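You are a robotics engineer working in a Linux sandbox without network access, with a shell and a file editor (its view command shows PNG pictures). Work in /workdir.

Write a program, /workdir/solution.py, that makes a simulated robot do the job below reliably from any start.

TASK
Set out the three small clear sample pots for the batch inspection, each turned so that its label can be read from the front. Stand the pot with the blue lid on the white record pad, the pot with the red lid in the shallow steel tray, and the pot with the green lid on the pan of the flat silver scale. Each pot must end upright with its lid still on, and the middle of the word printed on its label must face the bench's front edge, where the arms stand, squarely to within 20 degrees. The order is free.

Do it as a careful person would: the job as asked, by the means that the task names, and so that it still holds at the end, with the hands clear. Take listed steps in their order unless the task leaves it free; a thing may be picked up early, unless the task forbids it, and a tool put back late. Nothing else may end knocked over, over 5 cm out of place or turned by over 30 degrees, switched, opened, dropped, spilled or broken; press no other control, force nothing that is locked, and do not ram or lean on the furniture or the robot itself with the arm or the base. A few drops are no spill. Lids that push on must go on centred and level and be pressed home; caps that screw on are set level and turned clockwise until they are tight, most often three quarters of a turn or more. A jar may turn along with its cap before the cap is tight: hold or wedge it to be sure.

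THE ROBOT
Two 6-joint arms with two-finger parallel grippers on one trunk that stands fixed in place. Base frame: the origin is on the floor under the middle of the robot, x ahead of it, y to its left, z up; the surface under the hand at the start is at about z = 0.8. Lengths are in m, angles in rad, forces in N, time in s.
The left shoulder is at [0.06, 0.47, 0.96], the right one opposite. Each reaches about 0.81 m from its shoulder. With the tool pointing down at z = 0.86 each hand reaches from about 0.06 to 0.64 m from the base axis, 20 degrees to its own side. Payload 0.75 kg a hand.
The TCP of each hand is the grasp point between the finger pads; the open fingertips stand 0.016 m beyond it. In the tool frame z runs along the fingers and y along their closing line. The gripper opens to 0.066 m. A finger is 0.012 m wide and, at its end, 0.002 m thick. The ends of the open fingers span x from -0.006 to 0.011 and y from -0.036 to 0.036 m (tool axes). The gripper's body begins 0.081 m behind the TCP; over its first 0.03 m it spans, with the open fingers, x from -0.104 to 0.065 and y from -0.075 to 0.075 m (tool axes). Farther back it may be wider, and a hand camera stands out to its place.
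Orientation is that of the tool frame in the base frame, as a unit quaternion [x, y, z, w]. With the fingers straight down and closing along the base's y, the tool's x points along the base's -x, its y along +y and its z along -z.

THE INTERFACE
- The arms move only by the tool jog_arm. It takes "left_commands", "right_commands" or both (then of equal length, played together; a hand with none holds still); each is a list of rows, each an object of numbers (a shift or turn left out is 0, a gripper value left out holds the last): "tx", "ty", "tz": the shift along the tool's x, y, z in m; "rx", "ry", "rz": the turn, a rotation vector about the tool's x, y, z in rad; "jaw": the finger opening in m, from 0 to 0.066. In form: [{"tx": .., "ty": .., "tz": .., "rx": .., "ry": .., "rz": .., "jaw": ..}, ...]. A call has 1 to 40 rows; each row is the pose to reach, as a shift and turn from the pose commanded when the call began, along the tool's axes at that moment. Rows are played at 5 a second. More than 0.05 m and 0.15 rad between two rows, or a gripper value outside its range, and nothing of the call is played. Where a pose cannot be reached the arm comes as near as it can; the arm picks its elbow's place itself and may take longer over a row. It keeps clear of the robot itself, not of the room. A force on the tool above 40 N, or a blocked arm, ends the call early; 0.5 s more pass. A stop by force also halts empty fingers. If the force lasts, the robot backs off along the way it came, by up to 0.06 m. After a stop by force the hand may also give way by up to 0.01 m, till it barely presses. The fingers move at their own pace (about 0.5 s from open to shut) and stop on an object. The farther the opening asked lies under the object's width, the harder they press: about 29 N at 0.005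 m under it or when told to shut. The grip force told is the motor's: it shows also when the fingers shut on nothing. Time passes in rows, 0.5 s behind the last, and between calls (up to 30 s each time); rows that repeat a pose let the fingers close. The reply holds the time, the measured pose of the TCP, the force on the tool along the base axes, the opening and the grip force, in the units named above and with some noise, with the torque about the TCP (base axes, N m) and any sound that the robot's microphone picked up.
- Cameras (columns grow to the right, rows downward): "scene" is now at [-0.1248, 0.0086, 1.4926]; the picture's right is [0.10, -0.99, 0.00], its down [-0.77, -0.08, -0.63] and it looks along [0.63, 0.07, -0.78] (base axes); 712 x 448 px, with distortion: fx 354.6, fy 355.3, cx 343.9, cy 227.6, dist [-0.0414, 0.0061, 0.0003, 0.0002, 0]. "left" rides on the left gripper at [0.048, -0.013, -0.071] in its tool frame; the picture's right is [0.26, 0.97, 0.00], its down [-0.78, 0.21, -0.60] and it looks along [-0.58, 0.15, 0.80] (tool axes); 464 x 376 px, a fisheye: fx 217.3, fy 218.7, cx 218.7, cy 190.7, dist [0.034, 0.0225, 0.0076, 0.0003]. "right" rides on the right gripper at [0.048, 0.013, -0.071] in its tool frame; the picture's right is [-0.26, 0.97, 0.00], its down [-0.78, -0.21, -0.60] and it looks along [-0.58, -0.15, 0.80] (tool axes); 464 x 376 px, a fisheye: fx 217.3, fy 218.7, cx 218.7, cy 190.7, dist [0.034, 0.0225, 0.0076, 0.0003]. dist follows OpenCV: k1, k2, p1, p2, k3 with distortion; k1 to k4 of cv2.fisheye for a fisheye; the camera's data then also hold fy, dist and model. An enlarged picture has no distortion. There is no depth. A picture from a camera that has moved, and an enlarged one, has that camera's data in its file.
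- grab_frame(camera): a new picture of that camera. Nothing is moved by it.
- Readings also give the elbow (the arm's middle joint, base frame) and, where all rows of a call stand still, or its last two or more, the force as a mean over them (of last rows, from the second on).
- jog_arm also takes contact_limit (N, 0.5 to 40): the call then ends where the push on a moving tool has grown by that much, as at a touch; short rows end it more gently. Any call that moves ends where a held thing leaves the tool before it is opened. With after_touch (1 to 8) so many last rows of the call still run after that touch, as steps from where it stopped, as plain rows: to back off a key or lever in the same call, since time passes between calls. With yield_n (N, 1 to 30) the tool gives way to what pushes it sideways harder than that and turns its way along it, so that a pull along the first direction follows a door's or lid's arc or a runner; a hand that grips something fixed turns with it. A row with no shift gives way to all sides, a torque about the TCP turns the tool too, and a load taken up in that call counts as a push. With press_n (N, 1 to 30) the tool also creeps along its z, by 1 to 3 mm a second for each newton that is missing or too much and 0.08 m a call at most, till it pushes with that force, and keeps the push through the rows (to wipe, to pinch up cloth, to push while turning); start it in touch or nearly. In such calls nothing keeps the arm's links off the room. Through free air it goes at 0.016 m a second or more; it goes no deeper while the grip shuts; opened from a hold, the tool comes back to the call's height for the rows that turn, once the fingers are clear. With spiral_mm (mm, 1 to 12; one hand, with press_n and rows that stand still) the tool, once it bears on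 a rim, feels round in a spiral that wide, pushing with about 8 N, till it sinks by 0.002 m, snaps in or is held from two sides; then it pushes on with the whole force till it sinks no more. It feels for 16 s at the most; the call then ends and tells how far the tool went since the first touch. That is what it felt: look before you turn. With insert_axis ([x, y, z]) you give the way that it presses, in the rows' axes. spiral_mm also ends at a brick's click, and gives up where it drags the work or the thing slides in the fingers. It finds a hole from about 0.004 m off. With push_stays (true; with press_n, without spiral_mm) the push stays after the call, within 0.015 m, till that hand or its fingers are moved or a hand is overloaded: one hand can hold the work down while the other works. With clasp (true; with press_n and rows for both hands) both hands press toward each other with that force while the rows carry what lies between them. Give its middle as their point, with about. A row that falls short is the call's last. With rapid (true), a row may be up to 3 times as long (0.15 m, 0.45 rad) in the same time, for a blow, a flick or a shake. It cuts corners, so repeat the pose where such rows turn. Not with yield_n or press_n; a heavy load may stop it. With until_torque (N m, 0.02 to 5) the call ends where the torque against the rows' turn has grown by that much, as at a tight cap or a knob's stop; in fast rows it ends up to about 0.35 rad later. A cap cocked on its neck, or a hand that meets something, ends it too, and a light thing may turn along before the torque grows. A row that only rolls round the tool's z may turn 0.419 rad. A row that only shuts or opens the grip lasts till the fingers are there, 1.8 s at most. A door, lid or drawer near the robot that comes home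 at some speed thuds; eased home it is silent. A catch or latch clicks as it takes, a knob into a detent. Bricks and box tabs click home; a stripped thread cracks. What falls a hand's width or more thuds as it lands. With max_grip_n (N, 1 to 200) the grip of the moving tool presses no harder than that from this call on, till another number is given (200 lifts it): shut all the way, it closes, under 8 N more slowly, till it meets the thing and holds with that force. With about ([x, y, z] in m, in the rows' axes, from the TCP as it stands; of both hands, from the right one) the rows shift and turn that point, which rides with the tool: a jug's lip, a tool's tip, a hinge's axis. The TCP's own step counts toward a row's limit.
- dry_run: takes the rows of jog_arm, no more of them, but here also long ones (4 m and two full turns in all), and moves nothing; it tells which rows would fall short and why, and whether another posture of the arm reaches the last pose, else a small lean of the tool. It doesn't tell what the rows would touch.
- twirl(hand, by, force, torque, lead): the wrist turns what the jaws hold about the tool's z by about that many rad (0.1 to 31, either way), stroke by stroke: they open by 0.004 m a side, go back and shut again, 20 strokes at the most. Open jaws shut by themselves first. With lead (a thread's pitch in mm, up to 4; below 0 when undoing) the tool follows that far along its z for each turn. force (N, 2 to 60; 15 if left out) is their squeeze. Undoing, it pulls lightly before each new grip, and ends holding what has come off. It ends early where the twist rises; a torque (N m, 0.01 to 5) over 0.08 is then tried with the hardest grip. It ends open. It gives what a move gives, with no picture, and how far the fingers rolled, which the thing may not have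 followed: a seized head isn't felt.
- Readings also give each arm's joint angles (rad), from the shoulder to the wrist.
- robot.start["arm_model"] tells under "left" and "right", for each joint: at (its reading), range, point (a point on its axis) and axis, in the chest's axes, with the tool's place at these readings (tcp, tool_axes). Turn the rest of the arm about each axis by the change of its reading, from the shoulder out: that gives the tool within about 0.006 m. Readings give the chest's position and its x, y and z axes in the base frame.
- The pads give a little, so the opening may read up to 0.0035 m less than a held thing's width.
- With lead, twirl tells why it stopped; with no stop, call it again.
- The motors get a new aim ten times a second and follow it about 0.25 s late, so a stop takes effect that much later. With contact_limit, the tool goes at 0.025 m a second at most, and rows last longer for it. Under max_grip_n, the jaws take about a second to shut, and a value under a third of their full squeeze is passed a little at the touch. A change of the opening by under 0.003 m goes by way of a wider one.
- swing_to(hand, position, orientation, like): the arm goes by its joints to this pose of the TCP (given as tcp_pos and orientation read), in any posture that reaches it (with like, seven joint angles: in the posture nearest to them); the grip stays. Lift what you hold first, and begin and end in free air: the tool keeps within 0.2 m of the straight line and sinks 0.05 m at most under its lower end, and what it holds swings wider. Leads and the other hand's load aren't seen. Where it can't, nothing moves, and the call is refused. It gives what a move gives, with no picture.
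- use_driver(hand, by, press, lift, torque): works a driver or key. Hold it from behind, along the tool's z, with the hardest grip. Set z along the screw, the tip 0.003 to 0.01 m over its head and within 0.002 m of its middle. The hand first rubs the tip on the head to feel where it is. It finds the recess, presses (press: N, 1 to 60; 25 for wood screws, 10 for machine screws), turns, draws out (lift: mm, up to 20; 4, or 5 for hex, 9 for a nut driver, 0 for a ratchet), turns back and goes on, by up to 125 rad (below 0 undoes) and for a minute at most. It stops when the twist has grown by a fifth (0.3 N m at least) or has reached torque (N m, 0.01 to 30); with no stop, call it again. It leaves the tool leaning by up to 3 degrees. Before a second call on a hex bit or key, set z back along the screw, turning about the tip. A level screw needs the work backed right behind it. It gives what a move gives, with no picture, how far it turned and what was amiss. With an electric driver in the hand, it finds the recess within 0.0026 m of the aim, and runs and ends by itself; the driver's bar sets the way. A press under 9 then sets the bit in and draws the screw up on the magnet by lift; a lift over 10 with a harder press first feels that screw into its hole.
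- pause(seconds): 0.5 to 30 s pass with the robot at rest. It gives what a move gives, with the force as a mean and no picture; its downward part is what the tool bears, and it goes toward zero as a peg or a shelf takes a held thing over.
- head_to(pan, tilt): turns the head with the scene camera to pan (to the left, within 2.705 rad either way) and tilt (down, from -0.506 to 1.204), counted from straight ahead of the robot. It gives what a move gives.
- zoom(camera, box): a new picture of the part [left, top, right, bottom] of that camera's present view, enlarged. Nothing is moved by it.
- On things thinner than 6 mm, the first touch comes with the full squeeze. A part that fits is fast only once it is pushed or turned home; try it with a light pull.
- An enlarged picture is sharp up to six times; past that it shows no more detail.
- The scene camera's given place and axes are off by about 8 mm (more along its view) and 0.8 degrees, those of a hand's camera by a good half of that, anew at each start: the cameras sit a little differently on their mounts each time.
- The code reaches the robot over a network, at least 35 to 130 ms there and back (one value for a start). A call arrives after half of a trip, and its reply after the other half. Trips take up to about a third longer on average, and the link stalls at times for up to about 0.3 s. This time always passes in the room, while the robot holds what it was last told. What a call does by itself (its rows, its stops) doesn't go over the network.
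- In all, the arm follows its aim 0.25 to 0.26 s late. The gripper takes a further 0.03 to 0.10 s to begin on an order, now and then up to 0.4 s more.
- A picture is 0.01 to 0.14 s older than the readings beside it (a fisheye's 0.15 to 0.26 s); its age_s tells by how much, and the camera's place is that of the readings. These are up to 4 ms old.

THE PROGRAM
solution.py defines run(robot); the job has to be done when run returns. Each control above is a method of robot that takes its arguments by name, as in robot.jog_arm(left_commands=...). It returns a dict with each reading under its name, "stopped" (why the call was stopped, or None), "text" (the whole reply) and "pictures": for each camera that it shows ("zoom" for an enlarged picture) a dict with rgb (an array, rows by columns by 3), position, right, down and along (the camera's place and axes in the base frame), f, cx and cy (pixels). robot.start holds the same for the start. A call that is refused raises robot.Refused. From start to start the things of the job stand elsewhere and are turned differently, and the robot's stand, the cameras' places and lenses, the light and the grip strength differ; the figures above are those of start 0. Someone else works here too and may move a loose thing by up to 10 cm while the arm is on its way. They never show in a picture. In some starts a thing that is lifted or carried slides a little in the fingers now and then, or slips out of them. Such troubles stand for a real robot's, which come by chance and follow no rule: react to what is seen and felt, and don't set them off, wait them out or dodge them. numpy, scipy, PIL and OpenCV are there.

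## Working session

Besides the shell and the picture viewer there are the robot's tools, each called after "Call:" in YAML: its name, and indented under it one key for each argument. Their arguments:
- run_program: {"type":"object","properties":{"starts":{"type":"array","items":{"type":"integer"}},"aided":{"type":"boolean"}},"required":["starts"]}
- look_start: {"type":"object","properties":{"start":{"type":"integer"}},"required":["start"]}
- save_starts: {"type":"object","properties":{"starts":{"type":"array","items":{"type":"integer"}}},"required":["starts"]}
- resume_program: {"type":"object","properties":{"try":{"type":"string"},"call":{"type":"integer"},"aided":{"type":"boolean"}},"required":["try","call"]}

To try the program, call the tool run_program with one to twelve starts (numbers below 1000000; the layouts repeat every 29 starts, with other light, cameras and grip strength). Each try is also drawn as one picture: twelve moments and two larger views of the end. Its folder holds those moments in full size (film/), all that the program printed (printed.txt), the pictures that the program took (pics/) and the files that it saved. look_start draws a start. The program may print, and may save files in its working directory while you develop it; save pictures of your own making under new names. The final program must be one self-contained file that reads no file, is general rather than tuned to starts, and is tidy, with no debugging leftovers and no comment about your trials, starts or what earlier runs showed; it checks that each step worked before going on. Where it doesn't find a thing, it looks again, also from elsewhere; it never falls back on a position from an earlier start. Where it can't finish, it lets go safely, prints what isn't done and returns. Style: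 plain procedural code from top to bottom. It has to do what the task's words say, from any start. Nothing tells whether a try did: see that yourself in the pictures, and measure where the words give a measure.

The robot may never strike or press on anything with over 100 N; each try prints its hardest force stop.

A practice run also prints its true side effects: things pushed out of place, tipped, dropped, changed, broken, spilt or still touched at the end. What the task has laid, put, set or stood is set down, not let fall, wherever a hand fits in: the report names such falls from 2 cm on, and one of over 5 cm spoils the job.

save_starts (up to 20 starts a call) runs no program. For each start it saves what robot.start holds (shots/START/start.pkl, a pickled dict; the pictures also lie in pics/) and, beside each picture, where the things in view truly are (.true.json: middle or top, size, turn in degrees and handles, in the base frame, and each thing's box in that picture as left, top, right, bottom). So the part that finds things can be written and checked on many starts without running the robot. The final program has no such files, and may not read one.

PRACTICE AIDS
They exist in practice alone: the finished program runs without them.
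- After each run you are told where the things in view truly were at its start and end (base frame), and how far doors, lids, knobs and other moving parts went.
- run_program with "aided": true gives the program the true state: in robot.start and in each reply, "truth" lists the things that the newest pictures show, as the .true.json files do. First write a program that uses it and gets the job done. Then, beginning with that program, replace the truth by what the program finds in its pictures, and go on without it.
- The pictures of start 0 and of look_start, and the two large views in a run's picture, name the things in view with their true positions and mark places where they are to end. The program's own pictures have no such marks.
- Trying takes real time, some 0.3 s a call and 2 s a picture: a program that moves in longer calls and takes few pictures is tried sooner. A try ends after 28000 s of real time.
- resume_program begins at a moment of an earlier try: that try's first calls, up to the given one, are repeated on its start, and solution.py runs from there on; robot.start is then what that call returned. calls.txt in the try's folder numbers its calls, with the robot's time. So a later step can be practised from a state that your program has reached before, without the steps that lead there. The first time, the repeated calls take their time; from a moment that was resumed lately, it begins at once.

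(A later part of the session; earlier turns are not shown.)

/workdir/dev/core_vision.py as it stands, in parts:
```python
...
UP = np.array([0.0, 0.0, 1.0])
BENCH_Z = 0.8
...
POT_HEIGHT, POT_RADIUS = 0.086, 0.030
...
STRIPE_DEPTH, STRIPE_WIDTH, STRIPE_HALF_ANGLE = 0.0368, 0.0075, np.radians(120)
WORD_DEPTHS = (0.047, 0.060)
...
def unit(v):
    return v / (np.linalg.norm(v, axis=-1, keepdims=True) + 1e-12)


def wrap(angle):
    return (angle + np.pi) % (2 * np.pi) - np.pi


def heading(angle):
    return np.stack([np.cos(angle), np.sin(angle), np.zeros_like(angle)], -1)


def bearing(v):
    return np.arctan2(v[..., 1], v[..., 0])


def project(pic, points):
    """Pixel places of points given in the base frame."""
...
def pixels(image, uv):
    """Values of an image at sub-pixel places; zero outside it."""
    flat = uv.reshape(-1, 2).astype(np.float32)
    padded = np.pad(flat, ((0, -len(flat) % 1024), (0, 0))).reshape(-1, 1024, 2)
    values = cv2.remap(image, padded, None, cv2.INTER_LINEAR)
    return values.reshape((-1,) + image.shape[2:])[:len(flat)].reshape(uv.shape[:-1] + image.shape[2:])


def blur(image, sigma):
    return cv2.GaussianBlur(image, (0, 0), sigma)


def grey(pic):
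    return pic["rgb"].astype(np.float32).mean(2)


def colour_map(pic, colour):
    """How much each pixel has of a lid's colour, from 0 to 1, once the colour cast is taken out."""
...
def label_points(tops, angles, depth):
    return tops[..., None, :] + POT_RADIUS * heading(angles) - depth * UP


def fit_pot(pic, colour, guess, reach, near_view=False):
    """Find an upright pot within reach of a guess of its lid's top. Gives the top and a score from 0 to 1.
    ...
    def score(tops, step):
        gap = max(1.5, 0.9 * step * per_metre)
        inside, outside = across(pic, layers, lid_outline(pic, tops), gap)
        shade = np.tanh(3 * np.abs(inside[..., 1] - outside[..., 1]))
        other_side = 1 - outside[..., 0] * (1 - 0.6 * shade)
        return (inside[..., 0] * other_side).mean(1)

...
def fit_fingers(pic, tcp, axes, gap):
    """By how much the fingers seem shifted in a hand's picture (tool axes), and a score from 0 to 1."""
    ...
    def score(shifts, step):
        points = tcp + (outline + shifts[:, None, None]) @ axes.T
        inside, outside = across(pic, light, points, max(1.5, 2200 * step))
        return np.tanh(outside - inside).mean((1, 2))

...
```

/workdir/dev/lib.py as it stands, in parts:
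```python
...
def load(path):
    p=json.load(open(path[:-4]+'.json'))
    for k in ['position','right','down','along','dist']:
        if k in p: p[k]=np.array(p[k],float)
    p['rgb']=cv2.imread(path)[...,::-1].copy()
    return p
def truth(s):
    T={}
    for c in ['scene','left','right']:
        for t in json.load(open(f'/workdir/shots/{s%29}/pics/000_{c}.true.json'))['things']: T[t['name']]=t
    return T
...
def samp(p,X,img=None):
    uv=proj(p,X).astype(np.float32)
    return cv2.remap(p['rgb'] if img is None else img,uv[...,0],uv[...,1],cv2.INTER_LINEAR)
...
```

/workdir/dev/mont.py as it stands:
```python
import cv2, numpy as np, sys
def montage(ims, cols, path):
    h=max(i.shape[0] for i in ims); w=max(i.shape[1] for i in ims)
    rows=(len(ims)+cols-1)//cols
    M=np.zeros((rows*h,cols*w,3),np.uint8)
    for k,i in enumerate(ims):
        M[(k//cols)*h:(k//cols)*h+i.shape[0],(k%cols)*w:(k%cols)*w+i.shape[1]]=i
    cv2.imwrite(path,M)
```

View /workdir/dev/m1.png

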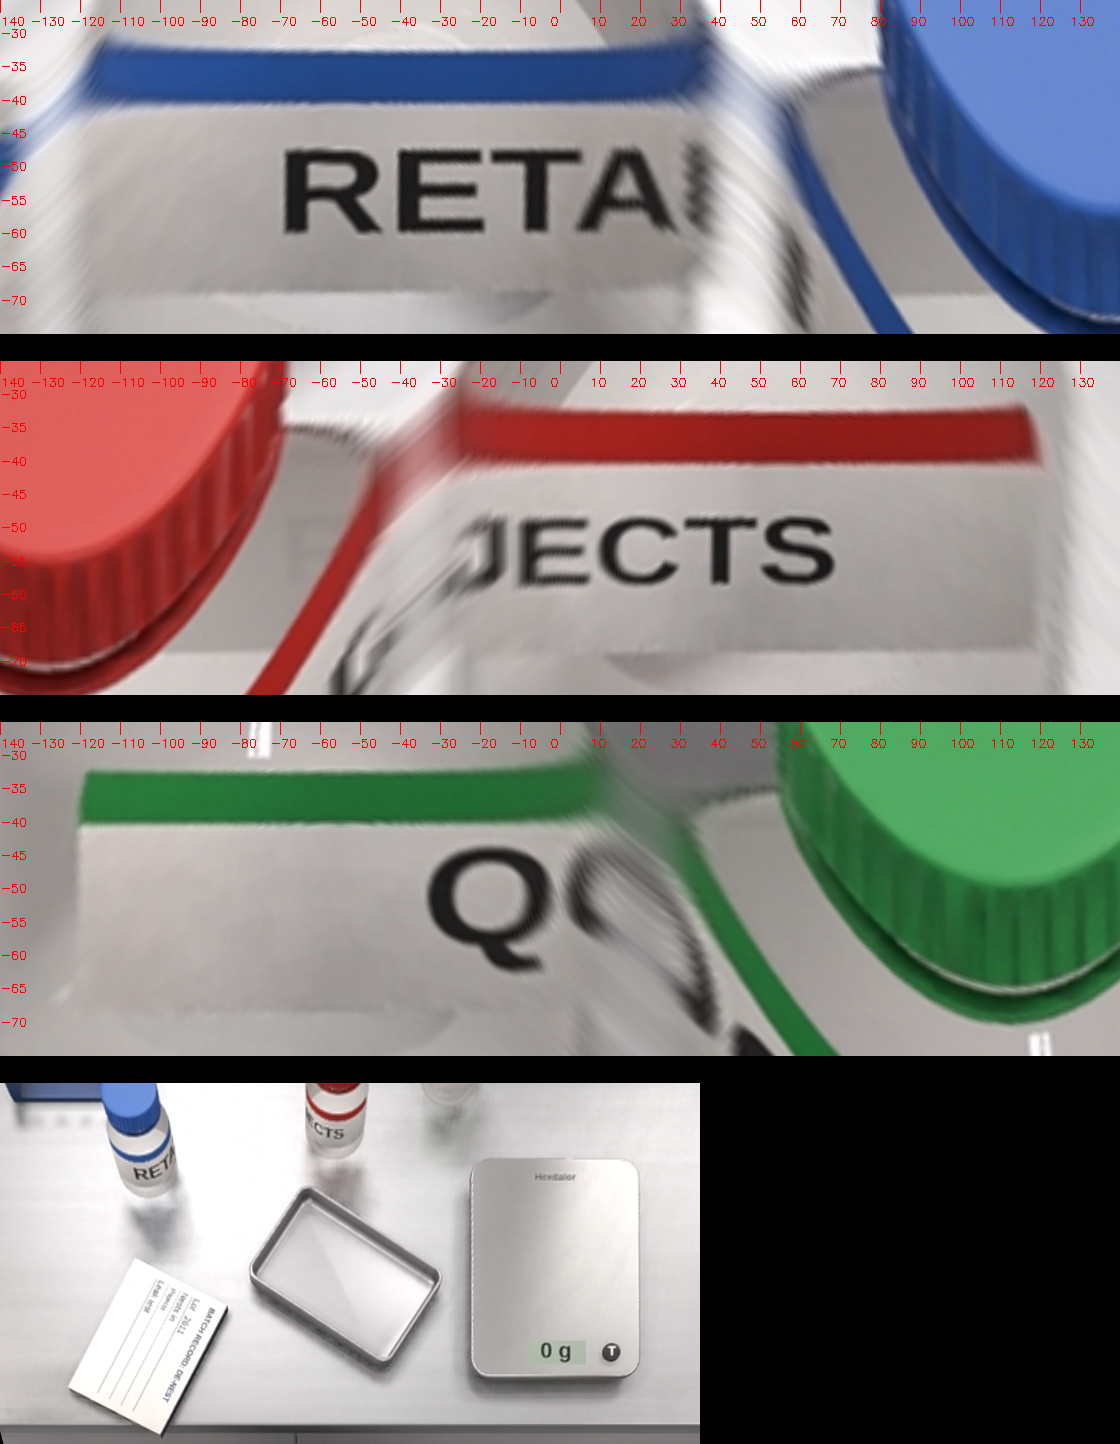

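```bash
cd /workdir/dev; python3 - <<'E'
from lib import *
ims=[]
for f,c,yaw in [('009',[.296-.0085,.15+.002,.808],153),('010',[.364-.0095,-.05+.004,.818],57),('011',[.37-.010,-.26+.007,.818],-90)]:
    p=load(f'../runs/003_start0/pics/{f}_zoom.png')
    a=np.radians(yaw); u=np.array([np.cos(a),np.sin(a),0]); v=np.array([-np.sin(a),np.cos(a),0])
    us=np.arange(-110,110,.4)/1000; vs=np.arange(130,-130,-.4)/1000
    im=samp(p,np.array(c)+us[None,:,None]*u+vs[:,None,None]*v)[...,::-1].copy()
    for k in range(-100,101,20):
        x=int((k+110)/.4); cv2.line(im,(x,0),(x,650),(0,0,255)) if k==0 else cv2.line(im,(x,0),(x,10),(0,0,255)); cv2.putText(im,str(k),(x-10,22),0,.4,(0,0,255))
    for k in range(-120,121,20):
        y=int((130-k)/.4); cv2.line(im,(0,y),(550 if k==0 else 10,y),(0,0,255)); cv2.putText(im,str(k),(12,y+4),0,.4,(0,0,255))
    ims.append(im)
montage(ims,3,'m1.png')
E
```

```text
(no output)
```

View /workdir/dev/m1.png

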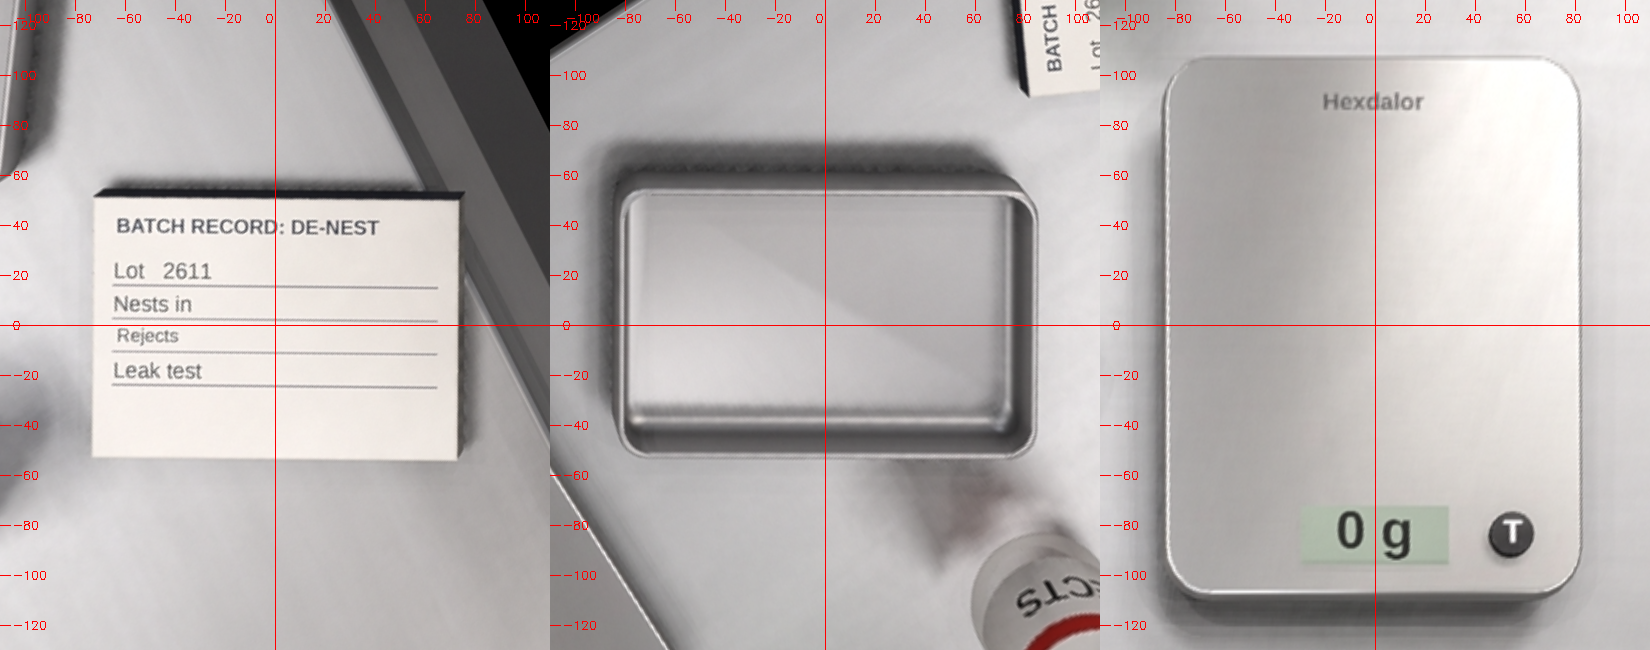

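```bash
cd /workdir/dev; cat >> core_vision.py <<'E'


WORD_HALF_ANGLE = {"blue": np.radians(69), "red": np.radians(69), "green": np.radians(33)}


def fit_label(pic, colour, top):
    """The bearing that the middle of a standing pot's word faces, and the share of the label that disagrees."""
    angles = bearing(pic["position"] - top) + np.radians(np.arange(-72, 72.1, 0.5))

    def row(image, depth):
        return pixels(image, project(pic, label_points(top, angles, depth)))

    light = blur(grey(pic), 0.7)
    stripe = row(colour_map(pic, colour), STRIPE_DEPTH) > 0.5
    column = np.array([row(light, depth) for depth in np.linspace(*WORD_DEPTHS, 14)])
    paper = np.maximum(row(light, 0.043), row(light, 0.065))
    ink = (column.min(0) < 0.55 * paper) & stripe
    word = cv2.morphologyEx(np.pad(ink, 12).astype(np.uint8)[None], cv2.MORPH_CLOSE, np.ones((1, 21)))[0, 12:-12] > 0
    middles = np.radians(np.arange(0, 360, 0.5))
    off = np.abs(wrap(angles - middles[:, None]))
    wrong = 0.5 * ((off < STRIPE_HALF_ANGLE) != stripe).mean(1) + ((off < WORD_HALF_ANGLE[colour]) != word).mean(1)
    return bearing(heading(middles[wrong <= wrong.min() + 0.004]).mean(0)), float(wrong.min())


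def box_lines(half_u, half_v, corner=0.0, middle=(0.0, 0.0)):
    u, v = middle
    return ([(u - half_u + corner, v + s * half_v, u + half_u - corner, v + s * half_v) for s in (-1, 1)]
            + [(u + s * half_u, v - half_v + corner, u + s * half_u, v + half_v - corner) for s in (-1, 1)])


# The three places, drawn in their own axes as strokes (u0, v0, u1, v1): "edges" show as edges or fine
# lines, "dark" as dark bands, and "blank" as neither. "level" is the height at which the strokes lie,
# "floor" that on which a pot stands, at "spot", and "room" is how far from there it may stand.
PLACES = {
    "pad": dict(
        level=0.007, floor=0.008, spot=(0.0, 0.0), room=(0.035, 0.016), half=(0.074, 0.0525),
        edges=box_lines(0.074, 0.0525) + [(-0.065, v, 0.065, v) for v in (0.016, 0.003, -0.011, -0.024)],
        dark=[(-0.063, 0.040, 0.042, 0.040), (-0.065, 0.021, -0.026, 0.021), (-0.065, -0.018, -0.030, -0.018)],
        blank=[(-0.065, -0.039, 0.065, -0.039), (0.052, 0.028, 0.066, 0.044)]),
    "tray": dict(
        level=0.009, floor=0.003, spot=(0.0, 0.0), room=(0.040, 0.014), half=(0.085, 0.055),
        edges=box_lines(0.083, 0.053, 0.008),
        dark=box_lines(0.083, 0.053, 0.005),
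        blank=box_lines(0.058, 0.028) + box_lines(0.108, 0.078)),
    "scale": dict(
        level=0.017, floor=0.018, spot=(0.0, 0.018), room=(0.030, 0.030), half=(0.085, 0.110),
        edges=box_lines(0.084, 0.109, 0.015) + box_lines(0.030, 0.0115, middle=(0.0, -0.0835)),
        dark=box_lines(0.005, 0.005, middle=(0.055, -0.084)) + [(-0.020, 0.090, 0.020, 0.090)],
        blank=[(-0.065, 0.060, 0.065, 0.060), (-0.065, -0.050, 0.065, -0.050)]),
}
CELL = 0.0025


def bench_features(pic, low, high, z):
    """The bench from above as cells of (edge direction, twice over; darkness), and which cells are in view."""
    counts = np.round((np.array(high) - low) / CELL).astype(int) + 1
    xs, ys = (low[k] + CELL * (np.arange(2 * counts[k]) - 0.5) / 2 for k in (0, 1))
    points = np.stack(np.broadcast_arrays(xs[:, None], ys[None], z), -1)
    uv = project(pic, points)
    spread = np.linalg.norm(np.diff(uv, axis=1), axis=2).mean()
    view = pixels(blur(grey(pic), max(0.4, 0.4 * spread)), uv)
    light = np.log(blur(view, 0.6) + 20)
    black = view < 0.36 * np.percentile(view, 70)
    hidden = cv2.dilate(cv2.morphologyEx(black.astype(np.uint8), cv2.MORPH_OPEN, np.ones((9, 9))), np.ones((7, 7)))
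    dx, dy = np.gradient(light)
    strength = 1 / (dx * dx + dy * dy + 0.015 ** 2)
    dark = np.tanh(4 * cv2.morphologyEx(light, cv2.MORPH_BLACKHAT, cv2.getStructuringElement(cv2.MORPH_ELLIPSE, (25, 25))))
    seen = (1 - hidden).astype(np.float32)
    layers = np.dstack([(dx * dx - dy * dy) * strength, 2 * dx * dy * strength, dark, np.ones_like(dark)]) * seen[..., None]
    layers = blur(cv2.resize(layers.astype(np.float32), tuple(counts[::-1]), interpolation=cv2.INTER_AREA), 0.7)
    return np.ascontiguousarray(layers[..., :3]), np.ascontiguousarray(layers[..., 3])


def place_template(place, turn, radius):
    """What bench_features should show of a place that is turned so, and how much each cell counts."""
    template = np.zeros((2 * radius + 1, 2 * radius + 1, 4), np.float32)
    axes = heading(turn + np.array([0, np.pi / 2]))[:, :2]
    for kind in ("edges", "dark", "blank"):
        for stroke in place[kind]:
            a, b = np.reshape(stroke, (2, 2)) @ axes / CELL + radius
            normal = 2 * (bearing(b - a) + np.pi / 2)
            value = {"edges": [np.cos(normal), np.sin(normal), 0, 1], "dark": [0, 0, 1, 1], "blank": [0, 0, -0.7, 0]}[kind]
            cells = np.round(np.linspace(a, b, int(np.linalg.norm(b - a)) + 1)).astype(int)
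            np.add.at(template, tuple(cells.T), value)
    template /= template[..., 3].sum()
    return np.ascontiguousarray(template[..., :3]), np.ascontiguousarray(template[..., 3])


def fit_place(pic, name, low, high, turns):
    """The best match of a place with its middle between two corners: middle, turn and score."""
    place = PLACES[name]
    radius = int(0.14 / CELL)
    features, seen = bench_features(pic, low - radius * CELL, high + radius * CELL, BENCH_Z + place["level"])
    best = (low, 0.0, -1.0)
    for turn in turns:
        template, weight = place_template(place, turn, radius)
        match = cv2.matchTemplate(features, template, cv2.TM_CCORR)
        match /= np.sqrt(np.maximum(cv2.matchTemplate(seen, weight, cv2.TM_CCORR), 0.4))
        if match.max() > best[2]:
            best = (low + CELL * np.array(np.unravel_index(match.argmax(), match.shape)), turn, float(match.max()))
    return best
E
cat > t_place.py <<'E'
from lib import *
import core_vision as C, time
np.set_printoptions(precision=1,suppress=True,linewidth=170)
N={'pad':'batch record pad','tray':'steel tray','scale':'check scale'}
for s in range(29):
    p=load(f'../shots/{s}/pics/000_scene.png'); T=truth(s); out=[]; t=time.time()
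    for n in N:
        c,a,sc=C.fit_place(p,n,np.array([.2,-.45]),np.array([.6,.45]),np.radians(np.arange(0,360 if n!='tray' else 180,4)))
        e=(c-T[N[n]]['centre'][:2])*1000; da=(np.degrees(a)-T[N[n]]['yaw']+90)%(180 if n=='tray' else 360)-90
        out.append('%s %5.0f %5.0f %4.0f  %.2f %s'%(n,*e,da,sc,'BAD' if np.hypot(*e)>40 else '   '))
    print('%2d'%s,' | '.join(out),'%.1f'%(time.time()-t))
E
python3 t_place.py; python3 - <<'E'
from lib import *
import core_vision as C
for f,col,c,yaw in [('006','blue',[.48,.15,.886],-35),('007','red',[.52,-.04,.886],-145),('008','green',[.575,-.157,.886],-35)]:
    p=load(f'../runs/003_start0/pics/{f}_zoom.png')
    top,sc=C.fit_pot(p,col,np.array(c),.05); a,w=C.fit_label(p,col,top); print(col,np.degrees(C.wrap(a-np.radians(yaw-90))),w)
E
```

```text
 0 pad   -88  -395  115  0.38 BAD | tray    -9     3   -1  0.83     | scale   -10    10    2  0.49     6.5
 1 pad    -2     4   -1  0.42     | tray    -6     1   -2  0.79     | scale   -55   175   -2  0.49 BAD 6.6
 2 pad   -26  -256  181  0.36 BAD | tray     3     5    3  0.81     | scale     8    10    2  0.57     6.5
 3 pad    13    -8    1  0.46     | tray    11    -7    0  0.82     | scale     5    -5   -2  0.51     6.9
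 4 pad    -2    -7   -2  0.48     | tray    -3    -5    1  0.77     | scale    -2    -3    2  0.49     5.6
 5 pad     2     7    1  0.39     | tray     0    11   -2  0.71     | scale    -2    13    2  0.50     6.2
 6 pad    -9  -298  -22  0.36 BAD | tray    -7    -4   -1  0.80     | scale    -5    -3    2  0.48     5.8
 7 pad    10     1    1  0.49     | tray     6     1    0  0.79     | scale     5    10    2  0.52     6.6
 8 pad     1    -3    0  0.52     | tray    -4    -2   -1  0.76     | scale    -2    -8   -2  0.49     5.5
 9 pad   -59  -442   11  0.35 BAD | tray    -2   -13   -2  0.83     | scale    -5   -20   -2  0.44     5.4
10 pad   -73  -370  167  0.35 BAD | tray    -3     0    1  0.67     | scale    -2     5    2  0.58     5.2
11 pad   -18  -395    3  0.37 BAD | tray    -3    -3    1  0.78     | scale    -5     3    2  0.46     5.1
12 pad   -21  -397    2  0.36 BAD | tray   -17    11   -2  0.78     | scale   -20    12    2  0.56     6.6
13 pad    -5    11   -1  0.42     | tray    -6     8    0  0.79     | scale    -7     8   -2  0.50     6.1
14 pad     9     7    1  0.55     | tray    11     7    1  0.73     | scale    13    10    2  0.54     5.5
15 pad    -1     5    2  0.45     | tray    -4     6    1  0.77     | scale    -5    10    2  0.53     5.0
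16 pad    15     5    0  0.46     | tray    13     7   -1  0.78     | scale    10    10    2  0.49     6.0
17 pad   -23    -3    0  0.52     | tray   -20    -1    3  0.72     | scale   -15     3    2  0.63     6.5
18 pad    10    10   -1  0.39     | tray     4     9    1  0.78     | scale    -3    13    2  0.49     6.1
19 pad     1    11    3  0.43     | tray    -1     8    1  0.74     | scale     3     7    2  0.48     6.8
20 pad     9   -19    0  0.37     | tray    12   -14    1  0.72     | scale   -67   187   94  0.48 BAD 5.4
21 pad   -57  -235  -10  0.35 BAD | tray   -11    -1    1  0.76     | scale   -10     8    2  0.50     5.5
22 pad    -4    -7   -1  0.52     | tray    -7    -8    1  0.76     | scale   -10    -8   -2  0.54     6.2
23 pad     4    16    1  0.48     | tray     4    15    1  0.81     | scale     5    20    2  0.56     5.6
24 pad    -0    22    1  0.52     | tray    -1    18    1  0.84     | scale     0    20    2  0.52     5.2
25 pad   -83  -172  180  0.38 BAD | tray    -4    25    1  0.79     | scale    -8    32    2  0.47     5.3
26 pad   -11     6    2  0.46     | tray    -9    11    1  0.79     | scale    -5    20    2  0.51     5.6
27 pad    -8    -2    0  0.48     | tray    -5     0    0  0.77     | scale    -5     2    2  0.58     5.8
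28 pad    -1    -2    0  0.46     | tray    -5    -8    0  0.82     | scale    -2   -13   -2  0.45     5.4
blue 0.0 0.02422145328719723
red -0.5000000000000707 0.005190311418685121
green -0.2500000000000099 0.0017301038062283738
```

```bash
cd /workdir/dev; cat > core_motion.py <<'E'


# ---------------------------------------------------------------- arms

TIP = np.array([0.0025, 0.0, 0.016])  # the point between the fingertips, in tool axes
JAW_OPEN = 0.066


def tool_axes(azimuth, lean):
    """Tool axes with the fingers leaning from straight down toward an azimuth, closing level."""
    return Rotation.from_euler("ZY", [azimuth, np.pi - lean]).as_matrix()


def turned(axis, angle):
    return Rotation.from_rotvec(np.asarray(axis) * angle).as_matrix()


def make_arm(start, hand):
    model = start["arm_model"][hand]
    points = np.array(model["point"] + [model["tcp"]])[[1, 3, 5, 7]]
    arm = dict(hand=hand, shoulder=points[0] + start["chest position"],
               lengths=np.linalg.norm(np.diff(points, axis=0), axis=1),
               usual=start[hand + "_joint angles"], aim=None, mount=np.zeros(3), mount_score=0.0)
    read(arm, start)
    return arm


def read(arm, reply):
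    """Note where the fingertips are after a call."""
    hand = arm["hand"]
    arm["axes"] = Rotation.from_quat(reply[hand + "_orientation"]).as_matrix()
    arm["tip"] = reply[hand + "_tcp_pos"] + arm["axes"] @ TIP
    arm["gap"] = reply[hand + "_finger_gap"]


def posture(arm, tip, axes):
    """The elbow-up posture that reaches a pose."""
    upper, fore, last = arm["lengths"]
    wrist = tip - axes @ (TIP + [0, 0, last]) - arm["shoulder"]
    span = np.linalg.norm(wrist)
    out = heading(bearing(wrist))
    rise = np.arcsin(wrist[2] / span) + np.arccos(np.clip((upper ** 2 + span ** 2 - fore ** 2) / (2 * upper * span), -1, 1))
    opening = np.arccos(np.clip((upper ** 2 + fore ** 2 - span ** 2) / (2 * upper * fore), -1, 1))
    elbow = upper * (np.cos(rise) * out + np.sin(rise) * UP)
    hinge, forearm = np.cross(out, UP), unit(wrist - elbow)
    wrist_hinge = unit(np.cross(axes[:, 2], forearm))
    return dict(span=span, out=wrist @ out, hinge=hinge, elbow=arm["shoulder"] + elbow, angles=np.array([rise, opening]),
                bend=np.arccos(np.clip(forearm @ axes[:, 2], -1, 1)),
                twist=np.arccos(np.clip(hinge @ wrist_hinge, -1, 1)),
                roll=np.arctan2(wrist_hinge @ axes[:, 0], -wrist_hinge @ axes[:, 1]))


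def lag_band(pose):
    """How far shoulder and elbow stay below their aim: least (while they sink) and most (while they rise)."""
    return np.array([0.003, 0.0]), np.array([0.012 + 0.068 * pose["out"], 0.016])


def raised(arm, tip, axes, lag):
    """The pose that results if shoulder and elbow rise by these two angles."""
    pose = posture(arm, tip, axes)
    for pivot, angle in ((pose["elbow"], lag[1]), (arm["shoulder"], lag[0])):
        turn = turned(pose["hinge"], angle)
        tip, axes = pivot + turn @ (tip - pivot), turn @ axes
    return tip, axes


def present_lag(arm):
    pose = posture(arm, arm["tip"], arm["axes"])
    if arm["aim"] is None:
        arm["aim"] = raised(arm, arm["tip"], arm["axes"], np.mean(lag_band(pose), 0))
    return posture(arm, *arm["aim"])["angles"] - pose["angles"]


def play(robot, arm, aims, jaw=None):
    """Play aims (tip, axes) as rows. Tells whether all were played."""
    for first in range(0, len(aims), 40):
        part = aims[first:first + 40]
        tip0, axes0 = arm["aim"]
        rows = []
        for tip, axes in part:
            shift = axes0.T @ ((tip - axes @ TIP) - (tip0 - axes0 @ TIP))
            turn = Rotation.from_matrix(axes0.T @ axes).as_rotvec()
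            rows.append(dict(zip(("tx", "ty", "tz", "rx", "ry", "rz"), map(float, np.r_[shift, turn]))))
            if jaw is not None:
                rows[-1]["jaw"] = float(jaw)
        reply = robot.jog_arm(**{arm["hand"] + "_commands": rows})
        read(arm, reply)
        arm["aim"] = None if reply["stopped"] else part[-1]
        if reply["stopped"]:
            return False
    return True


def move(robot, arm, tips, axes=None, pace=0.02):
    """Take the fingertips through these points while the tool turns to these axes.

    The rows lead the wanted path by the angles that shoulder and elbow will lag behind.
    """
    lag = present_lag(arm)
    tip0, axes0 = arm["tip"], arm["axes"]
    led_tip, led_axes = raised(arm, tip0, axes0, lag)
    rest_shift, rest_turn = arm["aim"][0] - led_tip, arm["aim"][1] @ led_axes.T
    corners = np.vstack([tip0, tips])
    covered = np.r_[0, np.cumsum(np.linalg.norm(np.diff(corners, axis=0), axis=1) + 1e-9)]
    turn = np.zeros(3) if axes is None else Rotation.from_matrix(axes @ axes0.T).as_rotvec()
    count = int(max(1.5 * covered[-1] / pace, 1.5 * np.linalg.norm(turn) / 0.09, 1)) + 1
    pose = posture(arm, tip0, axes0)
    least, most = lag_band(pose)
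    excess = np.maximum(lag - most, 0)
    aims = []
    for k in range(1, count + 1):
        share = (k / count) ** 2 * (3 - 2 * k / count)
        tip = np.array([np.interp(share * covered[-1], covered, c) for c in corners.T])
        now = turned(turn, share) @ axes0
        before, pose = pose, posture(arm, tip, now)
        least, most = lag_band(pose)
        change = np.clip(8 * (pose["angles"] - before["angles"]), -0.03, 0.03)
        lag = np.clip(lag + change, np.minimum(least, lag), most + excess)
        tip, now = raised(arm, tip, now, lag)
        aims.append((tip + rest_shift, rest_turn @ now))
    return play(robot, arm, aims + aims[-1:])


def set_jaw(robot, arm, jaw, rows=2):
    present_lag(arm)
    return play(robot, arm, [arm["aim"]] * rows, jaw)


def swing(robot, arm, tip, axes):
    """Go to a pose through free air."""
    reply = robot.swing_to(hand=arm["hand"], position=list(map(float, tip - axes @ TIP)),
                           orientation=list(map(float, Rotation.from_matrix(axes).as_quat())), like=arm["usual"])
    read(arm, reply)
    arm["aim"] = None if reply["stopped"] else (tip, axes)
    return not reply["stopped"]
E
cat core_vision.py core_motion.py > cm.py; python3 - <<'E'
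from lib import *
import cm as C
np.set_printoptions(precision=3,suppress=True,linewidth=170)
M,log=pickle.load(open('../runs/005_start0/log.pkl','rb'))
d=pickle.load(open('../shots/0/start.pkl','rb')); arm=C.make_arm(d,'right'); print(arm['lengths'],arm['shoulder'])
prev=None; rows=[]
for P,Q,r in log:
    C.read(arm,r); R=Rot.from_quat(Q).as_matrix(); pm=C.posture(arm,arm['tip'],arm['axes']); pc=C.posture(arm,P+R@C.TIP,R)
    if prev is not None: rows.append(np.r_[pm['out'],np.hypot(*(pm['elbow']-arm['shoulder'])[:2]),pm['angles']-prev,pc['angles']-pm['angles'],pm['bend'],pm['twist'],pm['roll'],r['right_joint angles'][4:]])
    prev=pm['angles']
rows=np.array(rows); print(rows[-6:,6:])
u=rows[rows[:,2]>.01]; print(u[np.argsort(u[:,0])][:,[0,1,2,4]].T)
print('down',rows[rows[:,2]<-.01][:,4]); u=rows[rows[:,3]>.01]; print('elb up',u[:,5]); print('elb down',rows[rows[:,3]<-.01][:,5])
E
```

```text
[0.306 0.3   0.2  ] [ 0.06 -0.47  0.96]
[[ 1.027  0.127 -0.434 -0.126  1.028  0.433]
 [ 1.032  0.126 -0.422 -0.126  1.035  0.421]
 [ 0.994  0.283 -0.919 -0.281  0.995  0.916]
 [ 0.971  0.283 -0.916 -0.283  0.97   0.916]
 [ 1.084  0.205  0.581  0.204  1.086 -0.583]
 [ 1.102  0.206  0.584  0.206  1.103 -0.583]]
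[[0.233 0.241 0.254 0.277 0.283 0.3   0.302 0.322 0.324 0.334 0.339 0.354 0.375 0.382 0.393 0.427 0.446 0.466 0.471 0.475 0.479 0.483 0.486 0.49 ]
 [0.063 0.054 0.025 0.018 0.008 0.012 0.014 0.032 0.046 0.044 0.057 0.063 0.088 0.088 0.099 0.135 0.148 0.173 0.177 0.18  0.184 0.187 0.19  0.194]
 [0.03  0.326 0.536 0.032 0.071 0.606 0.236 0.041 0.143 0.614 0.309 0.428 0.181 0.037 0.182 0.012 0.05  0.016 0.014 0.015 0.015 0.012 0.015 0.015]
 [0.022 0.02  0.026 0.028 0.027 0.029 0.025 0.036 0.028 0.034 0.038 0.036 0.032 0.034 0.032 0.043 0.002 0.045 0.047 0.047 0.047 0.048 0.045 0.045]]
down [ 0.004  0.003  0.003  0.003  0.002  0.008  0.006  0.002  0.002 -0.001  0.002  0.004  0.005  0.004  0.003  0.003 -0.    -0.     0.001  0.007]
elb up [0.006 0.007 0.009 0.009 0.011 0.014 0.017 0.014 0.014 0.02  0.019 0.02  0.013 0.016 0.012 0.008 0.014 0.02  0.019 0.01  0.017 0.014 0.024 0.021 0.014 0.013 0.012 0.013
 0.014 0.015 0.017 0.012 0.016 0.004]
elb down [ 0.005 -0.     0.    -0.     0.003  0.006  0.003  0.003  0.001  0.001 -0.002 -0.001  0.002  0.018 -0.     0.001  0.023  0.006  0.     0.005  0.001 -0.001 -0.004  0.003
 -0.006 -0.006  0.002  0.003  0.004  0.001 -0.001  0.    -0.002  0.002 -0.003  0.008  0.003  0.004  0.013]
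```

```bash
cd /workdir/dev; sed -i 's/np.array(\[0.012 + 0.068 \* pose\["out"\], 0.016\])/np.array([0.097 * pose["out"], 0.016])/' core_motion.py; cat > core_task.py <<'E'


# ---------------------------------------------------------------- the job

GOALS = {"blue": "pad", "red": "tray", "green": "scale"}
FRONT = np.pi
WORK_LOW, WORK_HIGH = np.array([0.20, -0.45]), np.array([0.70, 0.45])
GRIP_DEPTH = 0.012
CARRY = 0.033


def zoom(robot, view, low, high):
    """An enlarged picture from the head of the box between two corners."""
    uv = project(view, np.array(list(itertools.product(*zip(low, high)))))
    size = view["rgb"].shape[1::-1]
    box = np.r_[np.clip(uv.min(0), 0, np.subtract(size, 8)), np.clip(uv.max(0), 8, size)]
    return robot.zoom(camera="scene", box=[int(b) for b in box])["pictures"]["zoom"]


def park(robot, arm):
    if arm["tip"][2] < BENCH_Z + 0.19:
        move(robot, arm, [np.r_[arm["tip"][:2], BENCH_Z + 0.2]], pace=0.03)
    swing(robot, arm, np.r_[arm["shoulder"][:2] + [0.19, 0], BENCH_Z + 0.27], tool_axes(0, 0))


def reachable(arm, tip, axes):
    pose = posture(arm, tip, axes)
    ok = 0.2 < pose["span"] < 0.592 and 0.35 < pose["bend"] < 2.0 and pose["twist"] < 1.9 and abs(pose["roll"]) < 2.7
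    return pose["span"] if ok else None


def back_off(axes, height):
    return -axes[:, 2] * height / max(-axes[2, 2], 0.6)


def plan_grip(arms, source, target, turn):
    best = None
    for arm, share, lean, swing_by in itertools.product(arms, (1, 0), np.radians(np.arange(10, 56, 5)), np.radians(np.arange(-90, 91, 15))):
        azimuth = bearing(source - arm["shoulder"]) + swing_by
        first, last = tool_axes(azimuth, lean), tool_axes(azimuth + share * turn, lean)
        spans = []
        for tip, axes in ((source, first), (source + 0.05 * UP, first), (target, last), (target + 0.05 * UP, last)):
            spans.append(reachable(arm, tip, axes))
            if spans[-1] is None:
                break
        else:
            cost = abs(lean - 0.3) + 0.15 * swing_by ** 2 + 8 * max(0, max(spans) - 0.555) + 3 * (1 - share)
            if best is None or cost < best[0]:
                best = (cost, arm, first, last)
    return best and best[1:]


def hand_look(robot, arm, colour, guess, reach):
    reply = robot.grab_frame(camera=arm["hand"])
    pic = dict(reply["pictures"][arm["hand"]])
    if arm["gap"] > 0.06:
        shift, score = fit_fingers(pic, arm["tip"] - arm["axes"] @ TIP, arm["axes"], arm["gap"])
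        print("  fingers", shift.round(4), round(score, 2))
        if score > arm["mount_score"]:
            arm["mount"], arm["mount_score"] = shift, score
    pic["position"] = pic["position"] - arm["axes"] @ arm["mount"]
    top, score = fit_pot(pic, colour, guess, reach, near_view=True)
    print("  lid", top.round(4), round(score, 2), "tip->grip", (arm["axes"].T @ (top - GRIP_DEPTH * UP - arm["tip"])).round(4))
    return top, score


def run(robot):
    arms = [make_arm(robot.start, hand) for hand in ("left", "right")]
    for arm in arms:
        park(robot, arm)
    robot.head_to(pan=0.0, tilt=0.87)
    view = robot.grab_frame(camera="scene")["pictures"]["scene"]
    for colour, name in GOALS.items():
        wide = zoom(robot, view, np.r_[WORK_LOW, BENCH_Z], np.r_[WORK_HIGH, BENCH_Z + 0.05])
        spot = true_spot(robot, name)
        top, score = fit_pot(wide, colour, np.array([0.45, 0, BENCH_Z + POT_HEIGHT]), 0.3)
        close = zoom(robot, view, top - [0.04, 0.04, 0.09], top + [0.04, 0.04, 0.0])
        top, score2 = fit_pot(close, colour, top, 0.012)
        word, wrong = fit_label(close, colour, top)
        print(colour, top.round(4), round(score, 2), round(score2, 2), np.degrees(word).round(1), round(wrong, 3))
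        zoom(robot, view, spot - [0.11, 0.11, 0], spot + [0.11, 0.11, 0])
        goal = spot + POT_HEIGHT * UP
        arm, first, last = plan_grip(arms, top - GRIP_DEPTH * UP, goal - GRIP_DEPTH * UP, wrap(FRONT - word))
        print("  plan", arm["hand"], np.degrees([bearing(first[:, 2]), np.arccos(-first[2, 2]), bearing(last[:, 2])]).round())
        grip = top - GRIP_DEPTH * UP
        swing(robot, arm, grip + back_off(first, 0.05) + [-0.03, 0, 0.08], first)
        move(robot, arm, [grip + back_off(first, 0.05)], first)
        top, score = hand_look(robot, arm, colour, top, 0.12)
        for height in (0.022, 0.0, 0.0):
            want = top - GRIP_DEPTH * UP + back_off(first, height)
            if np.abs(want - arm["tip"]).max() < 0.0025:
                break
            move(robot, arm, [want], first, pace=0.012)
            print("  miss", (arm["tip"] - want).round(4), present_lag(arm).round(3))
            top, score = hand_look(robot, arm, colour, top, 0.02)
        set_jaw(robot, arm, 0.0, 5)
        print("  gap", arm["gap"])
        hand_look(robot, arm, colour, top, 0.012)
        picked = arm["tip"]
        move(robot, arm, [picked + CARRY * UP], pace=0.012)
        print("  lifted", (arm["tip"] - picked).round(4), arm["gap"], present_lag(arm).round(3))
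        hand_look(robot, arm, colour, top + arm["tip"] - picked, 0.012)
        down = np.r_[spot[:2], picked[2] + spot[2] - BENCH_Z]
        over = np.r_[spot[:2], picked[2] + CARRY]
        ok = move(robot, arm, [over], last)
        print("  over", ok, (arm["tip"] - over).round(4), arm["gap"], present_lag(arm).round(3))
        hand_look(robot, arm, colour, arm["tip"] + GRIP_DEPTH * UP, 0.012)
        zoom(robot, view, spot - [0.11, 0.11, 0], spot + [0.11, 0.11, 0.08])
        move(robot, arm, [down + 0.008 * UP], pace=0.01)
        for k in range(6):
            print("  down", (arm["tip"] - down).round(4), present_lag(arm).round(3))
            play(robot, arm, [(arm["aim"][0] - 0.004 * UP, arm["aim"][1])] * 2)
        print("  down", (arm["tip"] - down).round(4), present_lag(arm).round(3))
        arm_aim = raised(arm, arm["tip"], arm["axes"], np.array([0.008, 0.004]))
        play(robot, arm, [arm_aim] * 2)
        print("  eased", (arm["tip"] - down).round(4), present_lag(arm).round(3))
        set_jaw(robot, arm, JAW_OPEN, 4)
        print("  open", (arm["tip"] - down).round(4), present_lag(arm).round(3))
        hand_look(robot, arm, colour, arm["tip"] + GRIP_DEPTH * UP, 0.012)
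        move(robot, arm, [arm["tip"] + back_off(last, 0.05)], pace=0.012)
        park(robot, arm)
        close = zoom(robot, view, goal - [0.06, 0.06, 0.09], goal + [0.06, 0.06, 0.0])
        top, score = fit_pot(close, colour, goal, 0.04)
        word, wrong = fit_label(close, colour, top)
        print("  end", top.round(4), round(score, 2), np.degrees(wrap(word - FRONT)).round(1), round(wrong, 3))
    zoom(robot, view, np.r_[WORK_LOW, BENCH_Z], np.r_[WORK_HIGH, BENCH_Z + 0.05])
E
cat > wrapper.py <<'E'


# ======== development wrapper (not part of the final program) ========
import pickle as _pickle, builtins as _b, traceback as _tb
_LINES = []
def print(*a):
    _LINES.append("[%d] " % len(_LOG) + " ".join(map(str, a)))
_LOG = []
_TRUTH = {}
class _Proxy:
    def __init__(self, robot):
        self._r = robot; self.start = robot.start; self.Refused = robot.Refused
        for t in robot.start.get("truth") or []: _TRUTH[t["name"]] = t
    def __getattr__(self, name):
        f = getattr(self._r, name)
        def call(**kw):
            r = f(**kw)
            for t in r.get("truth") or []: _TRUTH[t["name"]] = t
            rec = {k: v for k, v in r.items() if k != "pictures"}
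            rec["pictures"] = {c: {k: v for k, v in p.items() if k != "rgb"} for c, p in (r.get("pictures") or {}).items()}
            _LOG.append((name, kw, rec))
            if r.get("stopped"): print("STOPPED", name, r["stopped"])
            for line in r["text"].split("\n"):
                if "sound" in line.lower() or "heard" in line.lower(): print("SOUND", line)
            return r
        return call
def true_spot(robot, name):
    t = _TRUTH[{"pad": "batch record pad", "tray": "steel tray", "scale": "check scale pan"}[name]]
    return np.r_[(t.get("centre") or t["top"])[:2], BENCH_Z + PLACES[name]["floor"]]
_run = run
def run(robot):
    try:
        _run(_Proxy(robot))
    except Exception:
        _b.print(_tb.format_exc()); _LINES.append(_tb.format_exc())
    finally:
        _pickle.dump(_LOG, open("log.pkl", "wb")); open("trace.txt", "w").write("\n".join(_LINES) + "\n")
        if _LINES: _b.print(_LINES[-1])
E
cat > mk.sh <<'E'
cd /workdir/dev; cat core_vision.py core_motion.py core_task.py > cm.py; cat cm.py wrapper.py > ../solution.py; python3 -c "import cm"
E
sh mk.sh
```

```text
(no output)
```

Call:
run_program:
  starts: [0]
  aided: true

```text
start 0: the program ran to its end; ended at 108 s after 99 calls; force stops 0; side effects: none; picture: runs/006_start0/film.png
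truly, at the start (base frame, m): retain pot middle [0.48, 0.15, 0.841], turned -35.0 degrees; batch record pad middle [0.296, 0.15, 0.804], turned 153.0 degrees; reject pot middle [0.52, -0.04, 0.841], turned -145.0 degrees; steel tray middle [0.364, -0.05, 0.809], turned 57.0 degrees; quality sample pot middle [0.575, -0.157, 0.841], turned -35.0 degrees; check scale pan top [0.388, -0.26, 0.818], turned -90.0 degrees; blue pot lid middle [0.48, 0.15, 0.879], turned -35.0 degrees; green capped syringe middle [0.575, 0.17, 0.837], turned -90.0 degrees; grey capped syringe middle [0.575, 0.195, 0.837], turned -90.0 degrees; blue sample rack middle [0.575, 0.22, 0.817], turned -90.0 degrees; red pot lid middle [0.52, -0.04, 0.879], turned -145.0 degrees; check scale middle [0.37, -0.26, 0.809], turned -90.0 degrees; check scale tare button middle [0.284, -0.315, 0.819], slid to -0.0 (shut 0.0, open 0.002); green pot lid middle [0.575, -0.157, 0.879], turned -35.0 degrees; syringe middle [0.733, 0.083, 0.884], turned -90.0 degrees; syringe middle [0.733, 0.049, 0.884], turned -90.0 degrees
truly, at the end (base frame, m): retain pot middle [0.301, 0.142, 0.849], turned -91.0 degrees; batch record pad middle [0.299, 0.145, 0.804], turned 153.0 degrees; reject pot middle [0.363, -0.044, 0.845], turned -91.0 degrees; steel tray middle [0.364, -0.05, 0.809], turned 57.0 degrees; quality sample pot middle [0.387, -0.255, 0.859], turned -90.0 degrees; check scale pan top [0.388, -0.26, 0.818], turned -90.0 degrees; row lifter switch middle [0.312, -0.695, 0.888], turned to 45.0 degrees (shut -45.0, open 45.0); check scale tare button middle [0.284, -0.315, 0.819], slid to -0.0 (shut 0.0, open 0.002); green pot lid middle [0.387, -0.255, 0.897], turned -90.0 degrees; red emergency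 stop button middle [0.407, -0.695, 0.907], slid to 0.0 (shut 0.0, open 0.007); check scale middle [0.37, -0.26, 0.809], turned -90.0 degrees; nest stops switch middle [0.312, -0.785, 0.888], turned to -45.0 degrees (shut -45.0, open 45.0); pre-inked stamp middle [0.435, 0.67, 0.833], turned -84.0 degrees; green start button middle [0.53, 0.618, 0.86], slid to -0.0 (shut 0.0, open 0.004); blue pot lid middle [0.301, 0.142, 0.887], turned -91.0 degrees; blue reset button middle [0.405, -0.785, 0.885], slid to -0.0 (shut 0.0, open 0.004)
truly, parts that move: check scale tare button slides from 0 (shut) to 2 (open) mm: -0 at the start, -0 to -0 on the way, -0 at the end; green start button slides from 0 (shut) to 4 (open) mm: -0 at the start, -0 to -0 on the way, -0 at the end; row lifter switch turns from -45 (shut) to 45 (open) degrees: 45 at the start, 45 to 45 on the way, 45 at the end; red emergency stop button slides from 0 (shut) to 7 (open) mm: 0 at the start, 0 to 0 on the way, 0 at the end; nest stops switch turns from -45 (shut) to 45 (open) degrees: -45 at the start, -45 to -45 on the way, -45 at the end; blue reset button slides from 0 (shut) to 4 (open) mm: -0 at the start, -0 to -0 on the way, -0 at the end; leak tester lid turns from 0 (shut) to 105 (open) degrees: -0 at the start, -0 to -0 on the way, -0 at the end
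[98]   end [ 0.3757 -0.2472  0.904 ] 0.69 -0.8 0.017
```

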